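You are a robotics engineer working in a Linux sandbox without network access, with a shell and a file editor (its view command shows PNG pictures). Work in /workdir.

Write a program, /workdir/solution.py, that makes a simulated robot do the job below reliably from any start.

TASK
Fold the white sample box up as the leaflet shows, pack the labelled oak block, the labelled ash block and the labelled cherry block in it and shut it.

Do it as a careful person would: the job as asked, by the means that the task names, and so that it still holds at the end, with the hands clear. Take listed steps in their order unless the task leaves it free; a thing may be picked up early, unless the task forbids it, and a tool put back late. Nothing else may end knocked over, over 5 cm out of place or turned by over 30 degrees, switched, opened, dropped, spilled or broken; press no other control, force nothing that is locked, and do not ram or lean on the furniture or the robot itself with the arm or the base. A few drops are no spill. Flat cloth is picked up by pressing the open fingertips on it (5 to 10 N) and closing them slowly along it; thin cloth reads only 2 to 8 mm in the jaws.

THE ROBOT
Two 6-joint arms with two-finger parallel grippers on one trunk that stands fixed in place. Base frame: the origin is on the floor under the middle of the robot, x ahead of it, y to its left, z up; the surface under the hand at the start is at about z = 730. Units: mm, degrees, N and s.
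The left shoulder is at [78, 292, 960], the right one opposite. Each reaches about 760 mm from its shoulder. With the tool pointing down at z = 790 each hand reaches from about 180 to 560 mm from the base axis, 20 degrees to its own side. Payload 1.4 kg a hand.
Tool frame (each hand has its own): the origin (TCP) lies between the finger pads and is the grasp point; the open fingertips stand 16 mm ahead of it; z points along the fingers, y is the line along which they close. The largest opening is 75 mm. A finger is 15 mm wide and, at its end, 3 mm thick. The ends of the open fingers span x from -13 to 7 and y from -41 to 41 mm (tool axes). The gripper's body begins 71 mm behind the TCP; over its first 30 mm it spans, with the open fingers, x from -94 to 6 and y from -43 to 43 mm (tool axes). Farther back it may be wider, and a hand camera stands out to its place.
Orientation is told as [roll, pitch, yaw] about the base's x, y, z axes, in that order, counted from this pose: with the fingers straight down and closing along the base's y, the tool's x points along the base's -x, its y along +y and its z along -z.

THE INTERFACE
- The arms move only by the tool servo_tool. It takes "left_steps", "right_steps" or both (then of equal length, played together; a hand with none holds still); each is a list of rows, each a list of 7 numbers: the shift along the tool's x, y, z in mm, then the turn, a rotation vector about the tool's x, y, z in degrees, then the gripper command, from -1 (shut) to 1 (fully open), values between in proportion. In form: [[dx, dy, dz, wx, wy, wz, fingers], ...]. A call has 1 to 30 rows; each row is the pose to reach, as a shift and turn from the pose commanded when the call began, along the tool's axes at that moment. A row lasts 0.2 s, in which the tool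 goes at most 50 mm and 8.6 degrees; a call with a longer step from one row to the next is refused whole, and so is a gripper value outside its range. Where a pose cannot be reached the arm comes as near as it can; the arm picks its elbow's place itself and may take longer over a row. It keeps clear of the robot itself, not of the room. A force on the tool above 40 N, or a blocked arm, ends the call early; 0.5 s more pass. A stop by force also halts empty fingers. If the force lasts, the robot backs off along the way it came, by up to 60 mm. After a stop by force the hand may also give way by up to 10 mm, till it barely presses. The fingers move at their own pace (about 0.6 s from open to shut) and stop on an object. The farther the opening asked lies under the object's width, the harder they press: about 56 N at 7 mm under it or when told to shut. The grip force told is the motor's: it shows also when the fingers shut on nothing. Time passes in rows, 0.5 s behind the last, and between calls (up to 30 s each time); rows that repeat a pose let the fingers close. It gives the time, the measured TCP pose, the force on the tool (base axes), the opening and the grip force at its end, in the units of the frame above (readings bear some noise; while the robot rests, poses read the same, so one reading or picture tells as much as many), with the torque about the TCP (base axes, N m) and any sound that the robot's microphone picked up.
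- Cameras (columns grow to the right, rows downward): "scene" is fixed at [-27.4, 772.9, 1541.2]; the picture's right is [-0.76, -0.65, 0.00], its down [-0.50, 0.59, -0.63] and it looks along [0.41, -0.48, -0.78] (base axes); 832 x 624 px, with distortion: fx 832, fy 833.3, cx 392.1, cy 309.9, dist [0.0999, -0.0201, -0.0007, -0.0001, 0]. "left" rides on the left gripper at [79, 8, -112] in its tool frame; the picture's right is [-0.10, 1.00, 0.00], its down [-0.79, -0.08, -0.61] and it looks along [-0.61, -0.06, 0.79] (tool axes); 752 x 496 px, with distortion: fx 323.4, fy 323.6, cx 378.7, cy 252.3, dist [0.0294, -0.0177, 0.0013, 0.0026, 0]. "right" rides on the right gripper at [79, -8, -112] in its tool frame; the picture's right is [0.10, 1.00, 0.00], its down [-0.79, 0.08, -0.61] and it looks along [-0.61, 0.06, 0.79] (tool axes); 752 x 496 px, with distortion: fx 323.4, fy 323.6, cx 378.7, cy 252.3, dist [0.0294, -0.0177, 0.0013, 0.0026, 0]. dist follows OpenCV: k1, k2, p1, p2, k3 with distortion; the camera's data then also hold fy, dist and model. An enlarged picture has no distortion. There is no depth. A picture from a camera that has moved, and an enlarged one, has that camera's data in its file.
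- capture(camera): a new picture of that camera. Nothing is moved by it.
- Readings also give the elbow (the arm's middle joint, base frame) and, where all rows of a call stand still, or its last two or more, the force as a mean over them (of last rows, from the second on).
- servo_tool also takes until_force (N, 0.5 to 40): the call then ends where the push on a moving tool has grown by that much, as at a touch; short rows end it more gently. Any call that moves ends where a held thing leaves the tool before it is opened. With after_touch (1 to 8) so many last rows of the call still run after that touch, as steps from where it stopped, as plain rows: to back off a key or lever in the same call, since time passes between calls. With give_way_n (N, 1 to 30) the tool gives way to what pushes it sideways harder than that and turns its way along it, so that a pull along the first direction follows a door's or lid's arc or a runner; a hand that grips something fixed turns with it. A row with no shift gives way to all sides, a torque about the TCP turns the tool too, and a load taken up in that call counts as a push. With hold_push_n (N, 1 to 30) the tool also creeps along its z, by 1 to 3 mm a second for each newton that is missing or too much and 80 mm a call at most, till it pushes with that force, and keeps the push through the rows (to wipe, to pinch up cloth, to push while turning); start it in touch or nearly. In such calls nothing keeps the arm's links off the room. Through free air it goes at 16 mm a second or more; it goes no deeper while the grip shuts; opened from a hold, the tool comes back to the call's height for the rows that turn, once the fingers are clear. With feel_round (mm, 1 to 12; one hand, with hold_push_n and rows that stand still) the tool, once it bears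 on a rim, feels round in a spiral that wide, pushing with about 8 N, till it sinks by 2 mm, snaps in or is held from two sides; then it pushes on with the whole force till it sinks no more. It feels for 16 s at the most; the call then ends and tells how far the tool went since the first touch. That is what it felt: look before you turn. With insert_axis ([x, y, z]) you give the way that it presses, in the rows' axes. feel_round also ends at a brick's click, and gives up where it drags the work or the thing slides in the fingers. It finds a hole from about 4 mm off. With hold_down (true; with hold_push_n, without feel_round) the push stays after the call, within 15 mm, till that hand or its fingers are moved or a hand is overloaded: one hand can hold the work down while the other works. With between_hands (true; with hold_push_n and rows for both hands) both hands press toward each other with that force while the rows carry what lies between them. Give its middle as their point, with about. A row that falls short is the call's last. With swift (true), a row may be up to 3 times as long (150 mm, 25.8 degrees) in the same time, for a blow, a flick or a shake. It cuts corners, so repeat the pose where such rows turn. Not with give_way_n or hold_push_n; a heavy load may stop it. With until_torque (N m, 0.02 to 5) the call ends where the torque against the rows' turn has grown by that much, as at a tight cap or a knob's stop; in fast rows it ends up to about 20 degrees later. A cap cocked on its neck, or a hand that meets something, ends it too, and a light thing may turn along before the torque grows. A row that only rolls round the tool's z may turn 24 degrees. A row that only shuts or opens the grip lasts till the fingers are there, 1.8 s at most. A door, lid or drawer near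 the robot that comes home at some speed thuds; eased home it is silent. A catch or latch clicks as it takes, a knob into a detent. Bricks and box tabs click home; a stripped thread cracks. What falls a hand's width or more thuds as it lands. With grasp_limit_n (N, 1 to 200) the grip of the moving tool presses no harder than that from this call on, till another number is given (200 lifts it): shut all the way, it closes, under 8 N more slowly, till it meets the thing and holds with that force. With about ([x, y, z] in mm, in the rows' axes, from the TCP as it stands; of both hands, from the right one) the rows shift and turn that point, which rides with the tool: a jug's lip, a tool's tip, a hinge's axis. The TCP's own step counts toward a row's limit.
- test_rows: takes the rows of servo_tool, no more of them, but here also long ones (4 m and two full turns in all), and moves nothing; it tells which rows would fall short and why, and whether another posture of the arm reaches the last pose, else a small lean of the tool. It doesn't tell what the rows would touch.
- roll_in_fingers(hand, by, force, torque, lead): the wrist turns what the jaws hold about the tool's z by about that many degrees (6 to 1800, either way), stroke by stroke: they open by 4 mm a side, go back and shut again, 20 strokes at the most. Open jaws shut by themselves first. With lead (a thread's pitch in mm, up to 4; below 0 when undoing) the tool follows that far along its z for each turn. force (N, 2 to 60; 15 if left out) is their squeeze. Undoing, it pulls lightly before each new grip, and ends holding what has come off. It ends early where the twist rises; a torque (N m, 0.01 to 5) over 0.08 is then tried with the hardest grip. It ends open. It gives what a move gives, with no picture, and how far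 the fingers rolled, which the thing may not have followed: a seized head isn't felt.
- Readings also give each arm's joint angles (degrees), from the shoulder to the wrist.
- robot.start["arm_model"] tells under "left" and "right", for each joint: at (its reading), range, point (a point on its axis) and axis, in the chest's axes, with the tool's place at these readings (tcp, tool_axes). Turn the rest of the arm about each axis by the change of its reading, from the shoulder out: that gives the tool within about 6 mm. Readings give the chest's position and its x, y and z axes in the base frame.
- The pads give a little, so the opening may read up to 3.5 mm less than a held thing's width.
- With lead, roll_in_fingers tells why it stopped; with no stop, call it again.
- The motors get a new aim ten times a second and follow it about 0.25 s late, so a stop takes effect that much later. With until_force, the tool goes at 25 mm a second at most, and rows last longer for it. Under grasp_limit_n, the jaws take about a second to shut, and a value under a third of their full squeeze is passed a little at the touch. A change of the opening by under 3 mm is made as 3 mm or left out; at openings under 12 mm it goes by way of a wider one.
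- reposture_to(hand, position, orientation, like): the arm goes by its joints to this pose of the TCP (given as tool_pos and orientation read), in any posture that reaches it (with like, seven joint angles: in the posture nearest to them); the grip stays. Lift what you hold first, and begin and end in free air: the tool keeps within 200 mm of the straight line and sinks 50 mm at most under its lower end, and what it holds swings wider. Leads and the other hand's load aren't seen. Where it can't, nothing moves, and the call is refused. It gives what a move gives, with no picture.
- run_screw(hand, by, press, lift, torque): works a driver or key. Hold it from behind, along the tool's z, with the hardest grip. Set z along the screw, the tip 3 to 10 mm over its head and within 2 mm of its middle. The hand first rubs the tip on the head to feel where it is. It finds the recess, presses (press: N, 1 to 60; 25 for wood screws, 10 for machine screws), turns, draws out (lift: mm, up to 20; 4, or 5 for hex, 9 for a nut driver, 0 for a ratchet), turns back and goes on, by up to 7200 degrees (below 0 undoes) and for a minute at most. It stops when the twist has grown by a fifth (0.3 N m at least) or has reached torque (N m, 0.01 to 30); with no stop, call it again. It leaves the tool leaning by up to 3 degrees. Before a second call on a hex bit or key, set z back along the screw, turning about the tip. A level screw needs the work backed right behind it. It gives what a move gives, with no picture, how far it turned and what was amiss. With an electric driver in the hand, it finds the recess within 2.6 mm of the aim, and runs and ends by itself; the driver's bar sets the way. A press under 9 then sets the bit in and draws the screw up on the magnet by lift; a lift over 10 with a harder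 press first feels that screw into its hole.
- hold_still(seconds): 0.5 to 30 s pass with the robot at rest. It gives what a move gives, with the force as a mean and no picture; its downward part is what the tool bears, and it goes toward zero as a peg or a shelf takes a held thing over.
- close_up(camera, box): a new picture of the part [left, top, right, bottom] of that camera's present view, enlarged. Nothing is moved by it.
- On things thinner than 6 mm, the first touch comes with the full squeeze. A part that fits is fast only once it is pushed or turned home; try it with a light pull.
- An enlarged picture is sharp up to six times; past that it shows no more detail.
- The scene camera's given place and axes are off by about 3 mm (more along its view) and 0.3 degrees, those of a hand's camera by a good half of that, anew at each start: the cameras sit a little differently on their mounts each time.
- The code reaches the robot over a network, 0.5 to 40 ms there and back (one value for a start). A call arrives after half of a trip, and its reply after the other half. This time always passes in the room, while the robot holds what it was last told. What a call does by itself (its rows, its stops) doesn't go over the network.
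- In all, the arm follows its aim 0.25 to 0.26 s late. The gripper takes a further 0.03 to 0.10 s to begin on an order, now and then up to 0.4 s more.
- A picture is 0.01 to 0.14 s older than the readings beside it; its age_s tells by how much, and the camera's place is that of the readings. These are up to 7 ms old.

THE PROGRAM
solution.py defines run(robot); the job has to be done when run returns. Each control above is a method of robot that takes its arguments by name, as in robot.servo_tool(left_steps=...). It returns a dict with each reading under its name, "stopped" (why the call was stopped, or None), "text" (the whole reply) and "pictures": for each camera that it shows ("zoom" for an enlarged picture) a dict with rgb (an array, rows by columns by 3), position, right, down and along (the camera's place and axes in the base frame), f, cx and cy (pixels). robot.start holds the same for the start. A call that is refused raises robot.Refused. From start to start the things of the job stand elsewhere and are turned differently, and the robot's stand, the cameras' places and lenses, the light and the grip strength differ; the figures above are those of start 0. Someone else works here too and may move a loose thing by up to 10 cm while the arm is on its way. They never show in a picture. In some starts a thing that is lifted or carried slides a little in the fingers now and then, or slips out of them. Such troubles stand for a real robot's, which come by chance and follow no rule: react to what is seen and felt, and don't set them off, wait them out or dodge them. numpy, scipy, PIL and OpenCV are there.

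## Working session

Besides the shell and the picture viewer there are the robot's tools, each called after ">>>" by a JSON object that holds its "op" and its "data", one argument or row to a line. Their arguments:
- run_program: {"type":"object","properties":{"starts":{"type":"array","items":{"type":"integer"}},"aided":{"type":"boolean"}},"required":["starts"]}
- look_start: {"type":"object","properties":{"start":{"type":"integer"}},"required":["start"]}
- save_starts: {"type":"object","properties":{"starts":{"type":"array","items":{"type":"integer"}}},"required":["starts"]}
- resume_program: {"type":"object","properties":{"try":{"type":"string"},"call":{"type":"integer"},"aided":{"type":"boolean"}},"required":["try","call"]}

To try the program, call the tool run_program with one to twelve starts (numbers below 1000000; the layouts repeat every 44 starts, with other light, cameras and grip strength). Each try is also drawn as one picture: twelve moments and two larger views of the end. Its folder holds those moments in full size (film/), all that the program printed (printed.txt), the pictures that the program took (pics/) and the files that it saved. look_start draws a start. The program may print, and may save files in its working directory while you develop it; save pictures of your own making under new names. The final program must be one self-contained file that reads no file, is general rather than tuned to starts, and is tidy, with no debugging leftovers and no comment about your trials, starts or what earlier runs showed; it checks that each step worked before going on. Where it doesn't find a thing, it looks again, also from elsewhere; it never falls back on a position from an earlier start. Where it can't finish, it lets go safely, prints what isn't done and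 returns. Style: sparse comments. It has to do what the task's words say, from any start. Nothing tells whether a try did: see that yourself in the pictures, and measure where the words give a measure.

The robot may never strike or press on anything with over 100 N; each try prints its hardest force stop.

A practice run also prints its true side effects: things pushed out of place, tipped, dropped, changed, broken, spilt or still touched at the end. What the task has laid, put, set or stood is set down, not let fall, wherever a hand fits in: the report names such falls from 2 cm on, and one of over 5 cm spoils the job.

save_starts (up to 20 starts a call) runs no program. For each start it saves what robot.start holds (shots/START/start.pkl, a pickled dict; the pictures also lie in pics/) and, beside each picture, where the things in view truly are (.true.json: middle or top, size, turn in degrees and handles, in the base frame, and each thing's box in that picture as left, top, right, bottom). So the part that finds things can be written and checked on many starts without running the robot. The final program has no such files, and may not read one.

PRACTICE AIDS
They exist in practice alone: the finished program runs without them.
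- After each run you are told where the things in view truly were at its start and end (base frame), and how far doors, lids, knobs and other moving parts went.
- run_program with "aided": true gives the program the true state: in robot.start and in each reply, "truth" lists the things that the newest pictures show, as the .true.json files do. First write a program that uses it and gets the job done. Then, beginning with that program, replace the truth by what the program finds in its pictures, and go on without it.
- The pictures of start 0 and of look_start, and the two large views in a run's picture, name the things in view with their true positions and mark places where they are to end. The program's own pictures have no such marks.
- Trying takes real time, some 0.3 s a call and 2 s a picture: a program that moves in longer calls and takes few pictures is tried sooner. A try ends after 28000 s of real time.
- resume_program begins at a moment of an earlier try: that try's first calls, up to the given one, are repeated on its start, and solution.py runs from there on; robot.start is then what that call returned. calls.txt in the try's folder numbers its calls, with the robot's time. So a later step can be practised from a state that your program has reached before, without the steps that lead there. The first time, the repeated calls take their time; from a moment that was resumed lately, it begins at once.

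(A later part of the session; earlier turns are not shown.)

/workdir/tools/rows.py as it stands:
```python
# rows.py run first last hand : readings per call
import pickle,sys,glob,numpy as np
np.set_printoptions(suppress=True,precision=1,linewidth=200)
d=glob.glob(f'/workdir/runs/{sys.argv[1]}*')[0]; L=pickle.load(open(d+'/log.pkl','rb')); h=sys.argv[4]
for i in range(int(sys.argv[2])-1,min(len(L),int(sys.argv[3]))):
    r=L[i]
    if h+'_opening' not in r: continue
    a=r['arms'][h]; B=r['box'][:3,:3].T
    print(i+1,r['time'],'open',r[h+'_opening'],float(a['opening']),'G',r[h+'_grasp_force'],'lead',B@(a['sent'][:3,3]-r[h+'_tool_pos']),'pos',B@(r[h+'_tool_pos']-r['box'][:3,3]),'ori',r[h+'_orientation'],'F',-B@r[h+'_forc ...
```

```bash
cd /workdir; for s in 11 16 34 5 10 41 23 14 19 3 8 26; do echo "$s $(awk '/DO Roll/{f++} f==1' runs/089_start$s/log.txt | grep -E ' (step|wipe) ' | sed -n 5,7p | sed -E 's/^[0-9]+ +//; s/ g [0-9.]+ [0-9.]+ \[[^]]*\]//; s/ p[0-9]+//; s/(side[+-]|fe-)=[0-9]+ ?//g; s/box.*//; s/front/f/; s/top/t/; s/inner/i/;s/step//' | tr '\n' ';')"; done; n=$(grep -m1 ' wipe ' runs/089_start16/log.txt | cut -d' ' -f1);  python3 tools/rows.py 089_start16 $((n-5)) $((n+5)) right | cut -c1-150
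```

```text
11  [-0.7  1.5 -0.8] [-16.5  73.1] f=90 t=6 i=40 fe+=90; [-0.6  1.7 -2.1] [-25.2  66.1] f=92 t=11 i=53 fe+=99;wipe 0 [-29.   60.9] t=14 i=60 fe+=108;
16  [-1.2  2.4 -2.7] [-11.3  70.5] f=76 t=40 i=24 fe+=86; [-1.3  2.2 -3.5] [-31.1  64.6] f=92 fe+=102;wipe 0 [-32.6  61.3] i=30 ;
34  [-1.1  1.6 -1.7] [-17.3  69.4] f=85 t=41 fe+=88 i=16 ; [-1.2  1.5 -2.4] [-28.   65.4] f=92 fe+=98 i=20 ;wipe 0 [-29.4  62.5] i=27;
5  [-0.3  1.5 -1.5] [-15.7  69. ] f=84 t=39 i=19 fe+=88; [-0.4  1.6 -2.1] [-27.2  65.3] f=92 i=23 fe+=98;wipe 0 [-28.7  61.7] i=30;
10  [-0.6  1.5 -1.8] [-16.1  69.6] f=86 fe+=89; [-0.8  1.7 -2.6] [-25.9  66.1] f=92 t=38 i=20 fe+=98;wipe 0 [-27.6  63.9] i=26;
41  [-0.3  1.8 -1.6] [-15.9  69.8] f=87 t=38 i=16 fe+=91; [-0.4  2.  -2.3] [-24.2  65.6] f=92 t=40 i=22 fe+=98;wipe 0 [-25.4  63.2] i=27;
23  [-0.8  1.5 -0.6] [-15.6  72.3] f=87 t=31 i=19 fe+=89; [-0.8  1.7 -1.6] [-24.5  69.3] f=92 t=33 i=23 fe+=98;wipe 0 [-27.1  65.7] i=30;
14  [-0.9  1.3 -0.9] [-17.4  71.7] f=89 t=24 i=22 fe+=91; [-1.   1.3 -1.7] [-24.7  68.9] f=92 t=26 i=27 fe+=98;wipe 0 [-27.4  65.8] t=28 i=33;
19  [-0.8  1.8 -1. ] [-15.7  72. ] f=89 t=18 i=27 fe+=91; [-0.8  2.1 -2.3] [-24.4  66.7] f=92 t=24 i=37 fe+=96;wipe 0 [-25.4  63.9] i=42;
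3  [-1.7  2.3 -2.2] [-12.9  72.4] f=81 i=33 t=24 fe+=87; [-1.8  2.2 -3.1] [-28.1  67.9] f=92 i=37 fe+=95;wipe 0 [-29.1  66.6] i=41;
8  [-1.3  2.1 -1.7] [-13.2  67.5] f=78 fe+=86; [-1.4  2.2 -2.9] [-30.2  60.8] i=70 f=90 t=7 fe+=92;wipe 0 [-31.1  57.5] i=75 fe+=94;
26  [-0.7  2.5 -2.7] [-15.6  66.1] f=86 fe+=89; [-0.8  2.2 -3.4] [-23.2  62.1] f=91 i=71 fe+=94;wipe 0 [-24.3  60.7] t=8 i=75;
545 918.5 open 44.5 44.761259640465966 G 0.0 lead [ -6.3  10.6 -11. ] pos [ -34.3 -109.2   83.2] ori [12.3, -20.6, 22.0] F [ 4.6  3.4 -3.4] {}
547 919.5 open 50.6 51.0164663736719 G 0.1 lead [ -9.5   6.3 -13.5] pos [-34.6 -92.2  75.8] ori [12.5, -20.6, 22.2] F [ 7.9  3.3 -4.2] {}
549 920.6 open 50.6 52.0 G 0.1 lead [-16.1   4.4 -23.1] pos [-34.5 -90.4  72.9] ori [12.5, -20.5, 22.2] F [ 2.2  3.4 -7.2] {}
551 921.4 open 50.6 51.12595653111904 G 0.1 lead [-20.2   2.6 -28.8] pos [-34.6 -90.1  71.1] ori [12.7, -20.6, 21.9] F [ 4.3  3.  -8.5] {}
553 923.0 open 47.7 48.715669738557544 G 0.2 lead [-32.6  -3.5 -39.9] pos [-34.9 -88.8  68.1] ori [12.5, -20.6, 22.1] F [  2.3   3.8 -10.8] {}
555 924.2 open 44.5 44.812169091639056 G 0.1 lead [-45.8  -9.1 -51.4] pos [-35.3 -87.2  65.1] ori [12.7, -20.4, 22.1] F [  1.6   2.1 -15.2] {}
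```

```bash
cd /workdir; wc -l src/*.py; cat tools/mk.sh; cat tools/ed.py
```

```text
   195 src/cell.py
   359 src/core.py
    84 src/dbg.py
    94 src/dev0.py
    39 src/dev1.py
    91 src/find.py
   555 src/fold.py
   258 src/lid.py
    24 src/main.py
    80 src/model.py
   212 src/pack.py
   369 src/place.py
   187 src/plan.py
   327 src/see.py
  2874 total
#!/bin/bash
# mk.sh ['python lines appended']  : dev build;   mk.sh final : final build (lines ending #D dropped, #F kept)
cd /workdir; F="src/core.py src/model.py src/plan.py src/see.py src/find.py src/cell.py src/place.py src/fold.py src/pack.py src/lid.py src/main.py"
if [ "$1" = final ]; then cat $F | grep -v '#D$' | sed 's/  #F$//' > solution.py
else (cat $F | grep -v '#F$'; cat src/dbg.py; echo "$1") > solution.py; fi
python3 -m py_compile solution.py
def sub(path, old, new, count=1):
    s=open('/workdir/src/'+path).read()
    assert s.count(old)>=1, (path, old)
    assert count!=1 or s.count(old)==1, (path, old, s.count(old))
    open('/workdir/src/'+path,'w').write(s.replace(old,new))
def between(path, a, b, new):
    s=open('/workdir/src/'+path).read()
    assert s.count(a)==1, (path, a, s.count(a))
    i=s.index(a); j=s.index(b,i) if b else len(s)
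    open('/workdir/src/'+path,'w').write(s[:i]+new+s[j:])
```

```bash
cd /workdir; cat src/fold.py
```

```text
# ---------------------------------------------------------------- folding

# name: the crease's middle, the way out, the flap's width, and how far along the crease a hand may work
FLAPS = {'side+': ((96.5, 0), (1, 0), 47.0, 60), 'side-': ((-96.5, 0), (-1, 0), 47.0, 60),
         'wing+': ((92.2, 230), (1, 0), 39.5, 30), 'wing-': ((-92.2, 230), (-1, 0), 39.5, 30),
         'tuck': ((0, 297.2), (0, 1), 39.1, 50),
         'front': ((0, -86.5), (0, -1), 99.5, 15), 'inner': ((0, -141.4), (0, -1), 44.6, 15)}


class Flap(Work):
    """Jaws across a crease whose flap lies on the table, the outer pad on the flap."""

    def __init__(self, cell, arm, name, shift, flip, lean, tilt):
        super().__init__(cell, arm, shift, flip, lean, tilt)
        crease, out, self.length, _ = FLAPS[name]
        self.name, self.out, self.lean, self.tilt = name, vec(*out, 0), lean, tilt
        self.axis = np.cross(UP, self.out)
        self.crease = vec(*crease, 0) + shift * self.axis
        self.R = leaning(np.degrees(np.arctan2(out[1], out[0])) + 90 * flip, lean)
        self.outer = np.sign(self.out @ self.R[:, 1])
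        self.cost = abs(lean) / 3 + abs(shift) / 25

    @classmethod
    def ways(cls, cell, name, leans=(0,), tilts=(0,), span=None):
        span = span or FLAPS[name][3]
        return [cls(cell, arm, name, shift, flip, lean, tilt) for arm in cell.arms.values()
                for shift in np.linspace(-span, span, 5 if span > 30 else 3) for flip in (1, -1) for lean in leans for tilt in tilts]

    def aim(self, reach, height, tilt, width, push=0.0, lift=0.0, finger=1):
        """The outer (or inner) fingertip `reach` beyond the crease, the tool leaning outward by `tilt`."""
        at = sole(self.lean) + vec(0, finger * self.outer * width / 2, 0)
        pose = placed(self.crease + self.out * reach + UP * height, rv(self.axis * tilt) @ self.R, at)
        return Aim(pose, UP * lift - self.out * push, at, width)

    def tip(self, finger=1):
        p = self.where(sole(self.lean) + vec(0, finger * self.outer * self.arm.read('opening') / 2, 0)) - self.crease
        return p @ self.out, p[2]

    def off_line(self, spots):
        return np.abs((spots - self.crease) @ self.axis)


class Pinch(Flap):
    """Squeezes the flap's edge against the inner finger's foothold and tips it up, so that it stays ajar."""
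    PRESS, WIDTH, WIDEST, SHARE = 19.5, 66.0, 75.0, 0.85

    def __init__(self, *manner):
        super().__init__(*manner)
        self.ajar, self.level, self.wide = max(0, self.cell.angles[self.name]), 0.0, self.WIDTH + 8
        self.inset = min(self.WIDTH - self.length * cos(self.ajar), 42)

    def straddle(self, inset, tilt, width, press=0.0, share=1.0, opening=None):
        """The inner finger stands `inset` behind the crease and bears that share of the press."""
        aim = self.aim(-inset, CARD, -tilt, width, finger=-1)
        at = aim.at * (1, 2 * share - 1, 1)
        return pressing(aim._replace(at=at, opening=width if opening is None else opening), press)

    def flat(self, width, press, opening=None):
        return self.straddle(self.inset, self.level - np.degrees(CARD / width), width, press, self.SHARE, opening)

    def land(self):
        """Sets one fingertip on the card and the other on the table, and feels how level the jaws are."""
        self.touch(self.straddle(self.inset, -np.degrees(CARD / self.wide), self.wide, share=0.5), 12)
        self.level = np.degrees((self.tip()[1] - self.tip(-1)[1] + CARD) / self.wide)
        self.go(self.flat(self.wide, self.PRESS))

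    def outline(self):
        return [lifted(self.straddle(self.inset, 0, self.wide), 45), self.straddle(self.inset, -3, self.wide, self.PRESS),
                self.straddle(self.inset, self.tilt + 1, self.WIDTH - 5, self.PRESS)]

    def firmest(self):
        """The hardest press that the arm has room for here."""
        for press in np.arange(26, self.PRESS, -1.5):
            aims = stacked([self.straddle(self.inset, tilt, self.WIDTH, press) for tilt in (-3, self.tilt)])
            margin, led, lead = loaded(self.cell, self.arm, moved(self.frame(), aims))
            if min(*margin, *(110 - lead), *(between(led, bulk(self.cell.other(self.arm))) - 8)) > 0:
                return press
        return self.PRESS

    def run(self):
        L, ajar, press = self.length, self.ajar, self.firmest()
        # Too light a grip loses the edge, too hard a one pulls the inner finger off its foothold.
        grip = ((12.5, 16, 10) if ajar < 6.5 else (7, 10, 5))[self.cell.failures.total() % 3]
        self.land()
        self.go(self.flat(self.WIDTH, press, 0), hold=9, grasp_limit_n=grip)
        note('   pinch', press, grip)  #D
        told(self, 'shut')  #D
        if self.arm.read('opening') > self.WIDEST:
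            self.inset -= self.arm.read('opening') - self.WIDEST + 2
            self.go(self.flat(self.WIDEST - 2, 7, self.WIDEST - 3), hold=4)
            self.go(self.flat(self.WIDEST - 2, press, self.WIDEST - 3))
            told(self, 'slid')  #D
        held, foot, aims, tilt = self.arm.read('opening'), -self.tip(-1)[0], [], 0.0
        for angle in np.arange(ajar + 3, 90, 3):
            reach = held + L * (cos(angle) - cos(ajar)) + 1.5 * (sin(angle) - sin(ajar))
            height = L * sin(angle) - 1.5
            tilt = np.degrees(np.arctan2(height, reach) - np.arcsin(min(1, (L * sin(ajar) + 1.5) / np.hypot(reach, height))))
            aim = self.straddle(foot, self.level + tilt, reach * cos(tilt) + height * sin(tilt), press,
                                min(1, self.SHARE + (angle - ajar) / 20), 0)
            # A crease sets only with time, and the edge may slip off before the end.
            aims += [aim._replace(force=aim.force - 3 * self.out * min(1, (tilt + 3) / 15))] * (2 if angle > 17 else 1)
            if tilt > self.tilt:
                break
        if held > L - 4:
            self.go(*aims, hold=12)
            told(self, 'top', True)  #D
            self.go(self.straddle(foot + 1, tilt, min(75, self.arm.read('opening') + 10), 8),
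                    self.straddle(foot + 1, tilt / 2, self.wide - 2, 5))
        clear = self.straddle(foot + 1, 0, self.wide)
        self.go(pressing(clear, 3), lifted(clear, 6), lifted(self.straddle(foot - 8, 0, self.wide), 55))


class FrontPinch(Pinch):
    """The inner finger has to stand on the narrow wall top, or two creases share the bend and both spring back."""
    WIDTH, WIDEST = 54.0, 49.0


class Nip(Pinch):
    """Shuts the jaws on a flap that is ajar: its edge stays on the outer pad while the hand rises with it."""
    PRESS, OVER, SLANT = 12.0, 110.0, 4.0

    def holding(self, angle, width, press=1.0):
        L, tilt = self.length, min(self.SLANT, 90 - angle)
        edge = vec(L * cos(angle) + 1.5 * sin(angle), 1.5 + L * sin(angle) - 1.5 * cos(angle))
        aim = self.aim(*(edge - L * sin(self.ajar) * vec(sin(tilt), cos(tilt))), tilt - self.level, width or CARD)
        return pressing(aim._replace(at=aim.at * (1, 0, 1), opening=width), press)

    def outline(self):
        return super().outline()[:2] + [self.holding(self.OVER, 0)]

    def run(self):
        reach, angles = self.length * cos(self.ajar), np.arange(self.ajar, 90 - self.SLANT)
        widths = (self.length * sin(self.ajar) * cos(angles + self.SLANT) + CARD) / sin(angles + self.SLANT)
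        self.land()
        self.go(self.flat(self.WIDTH, self.PRESS, self.WIDTH - 1), hold=2, grasp_limit_n=200)
        aims = [self.holding(self.ajar, width, 9) for width in np.linspace(61, reach, int((61 - reach) / 4) + 2)]
        for width in np.linspace(reach, 13, max(2, int((reach - 13) / 3.2) + 1))[1:]:
            angle = np.interp(-width, -widths, angles)
            aims += [self.holding(angle, width, np.interp(angle, (15, 40), (6, 2.5)))] * 2
        self.go(*aims, hold=1)
        self.go(*[self.holding(a, 0) for a in np.linspace(min(angle + 12, 90), 90, 6)], grasp_limit_n=50)
        self.go(*[self.holding(a, 0) for a in np.linspace(90, self.OVER, 4)], hold=17)
        told(self, 'over', True)  #D
        loose = self.holding(85, 0, 0)._replace(opening=50.0)
        self.go(self.holding(85, 0, 0))
        self.go(loose, loose, lifted(loose, 45), grasp_limit_n=200)


class Hook(Flap):
    """Lays a flap that stands half upright almost flat on its panel, so that it springs back upright."""
    MOMENT, OVER = 200.0, 172.0  # N mm that a crease takes; degrees

    def behind(self, angle, moment=0.0):
        r = self.length - 16
        return self.aim(r * cos(angle) + 1.5 * sin(angle), 1.5 + r * sin(angle) - 1.5 * cos(angle), 5, 30,
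                        moment / r * sin(angle), moment / r * cos(angle))

    def strain(self, spots):
        return self.off_line(spots) / 25

    def edge(self, gap):
        angle = self.cell.angles[self.name]
        return self.aim(self.length * cos(angle) + 18 * sin(self.tilt) + gap, self.length * sin(angle) - 18, self.tilt, 60)

    def outline(self):
        return [lifted(self.edge(12), 45), self.edge(12), self.behind(90, 200), self.behind(160, 300)]

    def run(self):
        ajar, over = self.cell.angles[self.name], self.OVER
        self.stand(self.edge(12), 0)
        self.go(self.edge(0), *[self.behind(angle, self.MOMENT * np.clip((angle - ajar) / (ajar + 15), 0, 1))
                                for angle in np.linspace(max(70, ajar + 10), over - 15, 6)], self.behind(over, 1.4 * self.MOMENT))
        self.cell.wait(5)
        told(self, 'over', True)  #D
        self.go(*[self.behind(a, m) for a, m in zip(np.linspace(over, 80, 5)[1:], self.MOMENT * vec(0.5, 0.2, 0, 0))],
                self.aim(16, self.length - 16, 5, 46), self.aim(16, 75, 5, 46), step=15)


class Tilt(Wall):
    """Bends a side that stands half upright inward, as far as its ears allow."""
    OVER = 144.0

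    def outline(self):
        return super().outline() + [self.aim(118), self.aim(self.OVER)]

    def run(self):
        self.take()
        self.go(*[pressing(self.aim(angle), 2) for angle in np.linspace(90, self.OVER, 10)[1:]], hold=2)
        self.cell.wait(5)
        told(self, 'over', True)  #D
        self.go(*map(self.aim, np.linspace(self.OVER, 96, 7)[1:]))
        self.leave()


def chain(front, top, inner, back=0.0):
    """Reach and height of the front wall's top and of a point `back` from the inner wall's edge, and that wall's slope."""
    slopes = np.cumsum((front, top, inner))
    points = np.cumsum(vec(48.2, 6.7, 44.6 - back)[:, None] * np.c_[cos(slopes), sin(slopes)], 0) + (0, 1.5)
    return points[0], points[2] + 1.5 * vec(sin(slopes[2]), -cos(slopes[2])), slopes[2]


class Raise(Flap):
    """Hooks the front wall up by its far edge, stands it up, and then grasps as deep as the wall top to crease that."""
    # The three creases' angles, the push and the jaws' opening while the edge rides on the outer pad.
    WAY = (0, 3, 8, 6, 30), (1, 6, 11, 6, 30), (5, 9, 16, 5.5, 30), (12, 12, 21, 4.5, 22), (22, 14, 25, 3.7, 14)

    def riding(self, front, top, inner, push=0.0, width=30.0, gap=0.0):
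        _, edge, slope = chain(front, top, inner)
        tip = edge - np.clip(chain(*self.rest())[1][1], 6, 15) * vec(sin(self.tilt), cos(self.tilt))
        lift = np.clip(min(200, 12 * slope) - push * edge[1], 0, 200) / edge[0] * (push > 0)
        return self.aim(tip[0] + gap, max(tip[1], 0), self.tilt, width, push, lift)

    def grasped(self, front, top, opening=0.0, load=0.0, depth=56.5):
        _, tip, slope = chain(front, top, 0, depth)
        return self.aim(*tip, 90 - slope, max(opening, 3), load * sin(front), load * cos(front))._replace(opening=opening)

    def strain(self, spots):
        return self.off_line(spots) / 25

    def rest(self):
        return vec(*(max(0, self.cell.angles[name]) for name in family('front')))

    def outline(self):
        start = self.riding(*self.rest(), gap=11)
        return [lifted(start, 40), start, self.riding(22, 14, 26, 4), self.grasped(44, 18, 14), self.grasped(84, 6, 14, 4.5),
                pressing(self.grasped(28, 74), 4)]

    def clasp(self):
        self.arm.grip(0.0, hold=2, grasp_limit_n=50)
        told(self, 'grasp', True)  #D
        if self.arm.read('opening') < 1.2:
            raise Trouble('the front wall is not in the jaws')

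    def run(self):
        rest = self.rest()
        start = self.riding(*rest, gap=11)
        press = 3.0 * (apply(start.pose, start.at)[2] < 2)
        (self.touch if press else self.stand)(start, 2 * press)
        self.go(pressing(self.riding(*rest), press, -2 * self.out), pressing(self.riding(*rest), press, -5.5 * self.out), step=4)
        told(self, 'edge')  #D
        way = [(np.maximum(rest, step[:3]), *step[3:]) for step in self.WAY if sum(step[:3]) > rest.sum() - 8]
        self.go(*[self.riding(*state, push, width) for state, push, width in way or [(rest, 3.7, 14)]], step=8)
        told(self, 'up', True)  #D
        self.clasp()
        self.go(self.grasped(48, 28, 0, 3, 9), step=8, hold=2)
        told(self, 'lifted', True)  #D
        self.go(*[self.grasped(front, top, 14, load, depth)
                  for front, top, load, depth in ((48, 28, 3, 9), (46, 24, 3.5, 25), (44, 18, 4, 48))], step=8, ease=True)
        self.clasp()
        self.follow(*[self.grasped(*state, 0, 4, 46) for state in np.linspace((54, 15), (84, 6), 4)])
        self.cell.wait(3)
        told(self, 'stood', True)  #D
        self.go(self.grasped(78, 8, 0, 3, 46))
        self.go(self.grasped(78, 8, 14, 2.5, 46), self.grasped(78, 8, 14, 2.5, 57.5), step=4, hold=1)
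        self.arm.grip(0.0, hold=2)
        # A light grip lets the fingertips give way where they reach beyond the crease.
        self.go(self.grasped(70, 16), hold=3, grasp_limit_n=17)
        told(self, 'deep', True)  #D
        self.go(*[pressing(self.grasped(*state), press) for *state, press in np.linspace((60, 28, 2), (28, 74, 4), 8)], hold=14)
        told(self, 'bent', True)  #D
        self.go(self.grasped(44, 42))
        loose = self.grasped(44, 42)._replace(opening=30.0)
        self.go(loose, loose, loose._replace(pose=backed(loose.pose, 70)), grasp_limit_n=200)


class Roll(Flap):
    """The inner fingertip stands the front up and takes the inner wall over and down; then the jaws squeeze it home."""
    MOMENT, SNUG = 220.0, 9.0

    def behind(self, front, bend, off=0.0, load=1.0):
        top = min(0.75 * bend, 50)
        end, edge, slope = chain(front, top, bend - top)
        slope = max(slope, 95)
        tip = edge - np.interp(slope, (100, 150), (24, 20)) * vec(cos(slope), sin(slope)) + (2 * max(sin(slope), 0) + off, 0)
        push, lift = load * self.MOMENT * tip[::-1] / (tip @ tip)
        width = max(14, end[0] - tip[0] + np.interp(slope, (105, 140), (0, 24)))
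        return self.aim(*tip, self.tilt, width, push, lift, finger=-1)

    def wiping(self, height, extra=0.0):
        """From the inner fingertip's height on down; the outer finger keeps it from slipping off the inner wall."""
        width = np.interp(height, (20, 30, 40, 50, 56, 62), (18, 23, 28, 34, 44, 52))
        return self.aim(max(1.5 - width, -30), max(height - 8, 12), np.interp(height, (28, 50), (0, self.tilt)), width,
                        np.interp(height, (20, 35), (0, 2.2)), -np.interp(height, (20, 35, 58, 66), (6, 9, 6, 3)) - extra, finger=-1)

    def strain(self, spots):
        return self.off_line(spots) / 12

    def rest(self):
        return self.cell.angles['front'], bend_of(self.cell.angles, 'inner')

    def squeeze(self, width, press=0.0, opening=None, tilt=0.0, height=14.0):
        return pressing(self.aim(1.5, height, tilt, width), press)._replace(opening=width if opening is None else opening)

    def outline(self):
        start = self.behind(*self.rest(), 14, 0)
        return [lifted(start, 50), start, self.behind(70, 60), self.wiping(58), self.wiping(35, 4), self.squeeze(10, 9)]

    def perform(self, hold, ridge):
        super().perform(hold)
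        seated = 7 < self.arm.read('opening') < 11 and self.seat(ridge)
        self.go(self.squeeze(10, 0, 24 if seated else 75), hold=2)
        told(self, 'open', True)  #D
        retreat(self.cell, self.arm, 70)

    def roll(self, front, bend):
        self.go(self.behind(front, bend, 14, 0), step=15, ease=True)
        self.arm.settle()
        self.go(self.behind(front, bend, 0, 0), step=8, grasp_limit_n=200)
        SPY.watch = self  #D
        self.follow(*[self.behind(front, bend, 0, load)
                      for front, bend, load in np.linspace((front + 6, bend + 10, 0.3), (89, min(bend + 30, 120), 1), 6)])
        SPY.watch = None  #D
        extra = 0.0
        for _ in range(14):
            height = self.tip(-1)[1]
            if height < 19:
                break
            self.go(self.wiping(height, extra), step=4)
            told(self, 'wipe %d' % extra, True)  #D
            extra = min(extra + 3, 12) if self.tip(-1)[1] > height - 3 else extra / 2

    def run(self):
        self.roll(*self.rest())
        self.clamp()

    def clamp(self):
        """The tabs wedge on the base unless the hand eases upward as it squeezes."""
        for tilt in (0, 0, -3, 3, -3, 0, -6, 4, -6, 0):
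            self.go(self.squeeze(10, -2, 0, tilt), hold=6, grasp_limit_n=200)
            told(self, 'hard', True)  #D
            if self.tip(-1)[1] > 26:
                self.go(self.squeeze(10, 2, 0), hold=6, grasp_limit_n=9)
                for press in (10, 14, 17, 20):
                    if self.tip(-1)[1] > 20:
                        self.go(self.squeeze(10, press, 0), hold=4, step=2)
                told(self, 'down', True)  #D
            elif self.arm.read('opening') < 11:
                break
        self.go(self.squeeze(10, 0, 0), grasp_limit_n=200)

    def latched(self):
        return self.cell.heard.count('click') > 1

    def seat(self, ridge):
        """The other hand presses on the wall top, while the jaws hold the tabs over their slots and stroke them down."""
        cell, presser = self.cell, Work(self.cell, self.cell.other(self.arm))
        cell.angles.update(LATCHED)
        presser.arm.opening = ridge.opening
        travel(cell, presser.arm, cell.box @ lifted(ridge, 28).pose)
        presser.sight()
        for width in self.SNUG + vec(0, -0.4, 0.4, -0.8):
            self.go(self.squeeze(width), hold=4)
            told(self, 'held', True)  #D
            presser.stand(ridge, -ridge.force[2])
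            told(self, 'ridge', True); note('   presser', presser.where(ridge.at), presser.arm.read('force'))  #D
            for aim in (self.squeeze(width, 8, height=8), self.squeeze(14)):
                if not self.latched():
                    self.go(aim, hold=10, step=2)
                    told(self, 'stroked', True)  #D
            presser.step_off(ridge, 8)
            if self.latched():
                break
            self.clamp()
        retreat(cell, presser.arm, 50)
        return self.latched()


class Reroll(Roll):
    """For an inner wall that has stuck half way home."""

    def outline(self):
        return [lifted(self.astride(), 55), self.astride(), self.squeeze(40, 6), self.squeeze(10, 9)]

    def astride(self):
        return self.aim(14, 14, 0, 66)

    def roll(self, front, bend):
        self.go(self.astride(), step=15, ease=True)
        self.go(self.squeeze(40), self.squeeze(24, 4), self.squeeze(18, 2), step=4, grasp_limit_n=200)


def on_ridge():
    """Shut jaws whose ends lie across the wall top."""
    aims = [Aim(placed((u, -82.5, 52), rv((0, tilt, 0)) @ leaning(heading, lean)), NONE, TIP, 0.0)
            for u in (-72, -50, 50, 72) for heading in (-115, -90, -65, 65, 90, 115)
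            for lean in (-10, 0, 10) for tilt in range(-45, 46, 15)]
    return Holds(aims, 28.0, slice(-1, None), card_points(LATCHED, ['back']), 116.0)


# name: how far the ear is turned, and where it should come to rest. The front wall is to find its ears in its way,
# or it pushes them under the inner wall; the back wall is to find them out of its way.
EARS = {'back ear+': (165.0, 80), 'front ear+': (132.0, 60), 'back ear-': (165.0, 80), 'front ear-': (132.0, 60)}


class Ear(Work):
    """Grasps an ear from above and turns it round the end of its side wall."""

    def __init__(self, cell, arm, name, flip, lean):
        super().__init__(cell, arm, flip, lean)
        # Where the fingers' broad side faces the crease, it comes up against the side wall.
        over = EARS[name][0]
        self.radius, self.over = (40.0, over) if flip > 0 else (47.0, min(over, 162.0 + lean))
        self.name, self.cost = name, abs(lean) / 3 + (over - self.over) / 2
        self.signs = np.sign(PANELS[name][3][0] + (0,))
        self.R = leaning(90 * flip * self.signs[1], lean)

    @classmethod
    def ways(cls, cell, name):
        return [cls(cell, arm, name, flip, lean) for arm in cell.arms.values() for flip in (1, -1) for lean in (0, -12, 12, 24)]

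    def aim(self, angle, opening):
        grasp = placed(self.signs * (96.5, 83.2 + self.radius, 0) + 25 * UP, self.R)
        turn = about(self.signs * (96.5, 83.2, 0), UP * angle * self.signs[0] * self.signs[1])
        return Aim(turn @ grasp, NONE, TIP, opening)

    def astride(self, height):
        splay = 40 * cos(self.cell.angles[PANELS[self.name][0]])
        return moved(T(p=(self.signs[0] * splay, 0, height)), self.aim(self.cell.angles[self.name], 46))

    def strain(self, spots):
        return 400 / np.linalg.norm(spots - self.signs * (96.5, 83.2, 0), axis=1)

    def outline(self):
        start = self.cell.angles[self.name]
        return [self.astride(45), self.astride(0)] + [self.aim(max(a, start), 3) for a in (55, 110, self.over)]

    def run(self):
        start, rest = self.cell.angles[self.name], 0.56 * self.over
        self.go(self.astride(32), ease=True)
        self.arm.settle()
        self.go(self.astride(0), step=12, ease=True)
        self.go(self.aim(start, 18))
        self.arm.grip(0.0, grasp_limit_n=35)
        told(self, 'grasp')  #D
        if self.arm.read('opening') < 1.2:
            raise Trouble('the ear is not in the jaws')
        self.go(*[self.aim(a, 0.0) for a in np.linspace(start, self.over, 12)[1:]], hold=22, turn=8)
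        told(self, 'over', True)  #D
        self.go(*[self.aim(a, 0.0) for a in np.linspace(self.over, rest, 5)[1:]], turn=8)
        self.go(self.aim(rest, 24), self.aim(rest, 24), lifted(self.aim(rest, 24), 50), step=15)


BASE_SPOTS = [(u, v) for u in (-25, 0, 25) for v in (-45, 0, 45)]
BACK_SPOTS = [(u, v) for u in (-25, 0, 25) for v in (25, 50, 65)]
EAR_SPOTS = BASE_SPOTS + [(-60, -165), (0, -165), (60, -165), (-40, 170), (40, 170)]
LATCHED = {'front': 90.0, 'top': 88.0, 'inner': 92.0, 'front ear+': 90.0, 'front ear-': 90.0, 'side+': 90.0, 'side-': 90.0}


def bend(cell, name, stroke, goal, least):
    """Works at a crease till it rests at the goal, or till some strokes have gained nothing."""
    cell.failures.clear()
    while cell.angles[name] < goal and cell.failures.total() < (14 if cell.angles[name] < least else 2):
        before = cell.angles[name]
        stroke(cell, name)
        if cell.angles[name] < before + 1.5:
            cell.failures[cell.chosen] += 1
    if cell.angles[name] < least:
        raise Trouble('a flap keeps springing back')


def curling(cell, name):
    """A flap has to be well ajar before it can be nipped."""
    height = FLAPS[name][2] * sin(cell.angles[name])
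    pinches = Pinch.ways(cell, name, tilts=(32, 19)) if height < 16 else []
    nips = Nip.ways(cell, name) if height > 6 else []
    for work in pinches:
        work.cost += (32 - work.tilt) / 2.6 + 3 * max(0, height - 7.5)
    for work in nips:
        work.cost += 5 * max(0, 9.5 - height)
    return Job(cell, pinches + nips, family(name))


def curl(cell, name):
    perform(cell, curling(cell, name), [name])


def side_stroke(cell, name):
    if cell.angles[name] < 48:
        curl(cell, name)
    else:
        perform(cell, Job(cell, Tilt.ways(cell, name, range(-45, 46, 15)), family(name)), family(name))


def ear_stroke(cell, name):
    moving, sweep = [name, PANELS[name][0]], [{name: a} for a in (0, 60, 100, 150)]
    perform(cell, Job(cell, Ear.ways(cell, name), moving, sweep, standing_on(EAR_SPOTS, 12.0)), moving, 6.0)


def tuck_stroke(cell, name):
    if cell.angles[name] < 44:
        curl(cell, name)
    else:
        perform(cell, Job(cell, Hook.ways(cell, name, (0, -10, 10), (22, 8)), [name], [{name: a} for a in (60, 100, 150)],
                          standing_on(BASE_SPOTS, 18.0)), [name])


def fold_sides(cell):
    for name in sorted(('side+', 'side-'), key=lambda name: -curling(cell, name).rate(cell.box).score):
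        bend(cell, name, side_stroke, 76, 68)


def fold_ears(cell):
    for name, (_, goal) in EARS.items():
        bend(cell, name, ear_stroke, goal, goal - 12)


def square_sides(cell):
    for name in ('side+', 'side-'):
        if cell.angles[name] < 78:
            perform(cell, Job(cell, Wall.ways(cell, name, (-30, -15, 0, 15, 30)), family(name)), [name], 0.0)


def raise_front(cell):
    def raising():
        return Job(cell, Raise.ways(cell, 'front', (0, -10, 10), (14,)), moving, [{'front': 35, 'top': 16, 'inner': 30}],
                   standing_on(BACK_SPOTS, 14.0))
    moving = family('front')
    cell.failures.clear()
    while cell.failures.total() < 6:
        if sum(cell.angles[name] for name in moving) < 10 + 4 * cell.failures.total():
            perform(cell, Both(Job(cell, FrontPinch.ways(cell, 'inner', tilts=(33,)), moving), raising()), ['inner'], 8.0)
        if perform(cell, raising(), ['front', 'inner']) and cell.angles['front'] > 18:
            return
        cell.failures[cell.chosen] += 1
    raise Trouble('the front wall keeps springing back')


def roll_front(cell):
    cell.failures.clear()
    cell.heard = ''
    for _ in range(6):
        if cell.angles['front'] < 15:
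            raise_front(cell)
        stuck = cell.angles['front'] > 75
        if stuck:
            cell.angles.update(top=50.0, inner=110.0)
        else:
            square_sides(cell)
        works = (Reroll if stuck else Roll).ways(cell, 'front', (0, -10, 10, -20, 20), (12,), 40)
        perform(cell, Job(cell, works, family('front') + ['front ear+', 'front ear-'], [{'front': 85, 'top': 30, 'inner': 60}],
                          standing_on(BACK_SPOTS, 16.0), on_ridge()), ['front', 'inner'])
        if abs(cell.angles['front'] - 90) < 7 and cell.heard.count('click') > 1:
            cell.angles.update(LATCHED)
            cell.locked.update(LATCHED)
            return
        cell.failures[cell.chosen] += 1
    raise Trouble('the tabs stay out of their slots')


def fold_lid_flaps(cell):
    """The wings are left splayed: they hold the lid shut by bearing on the side walls."""
    for name in ('wing+', 'wing-'):
        bend(cell, name, curl, 48, 40)
    bend(cell, 'tuck', tuck_stroke, 95, 86)
```

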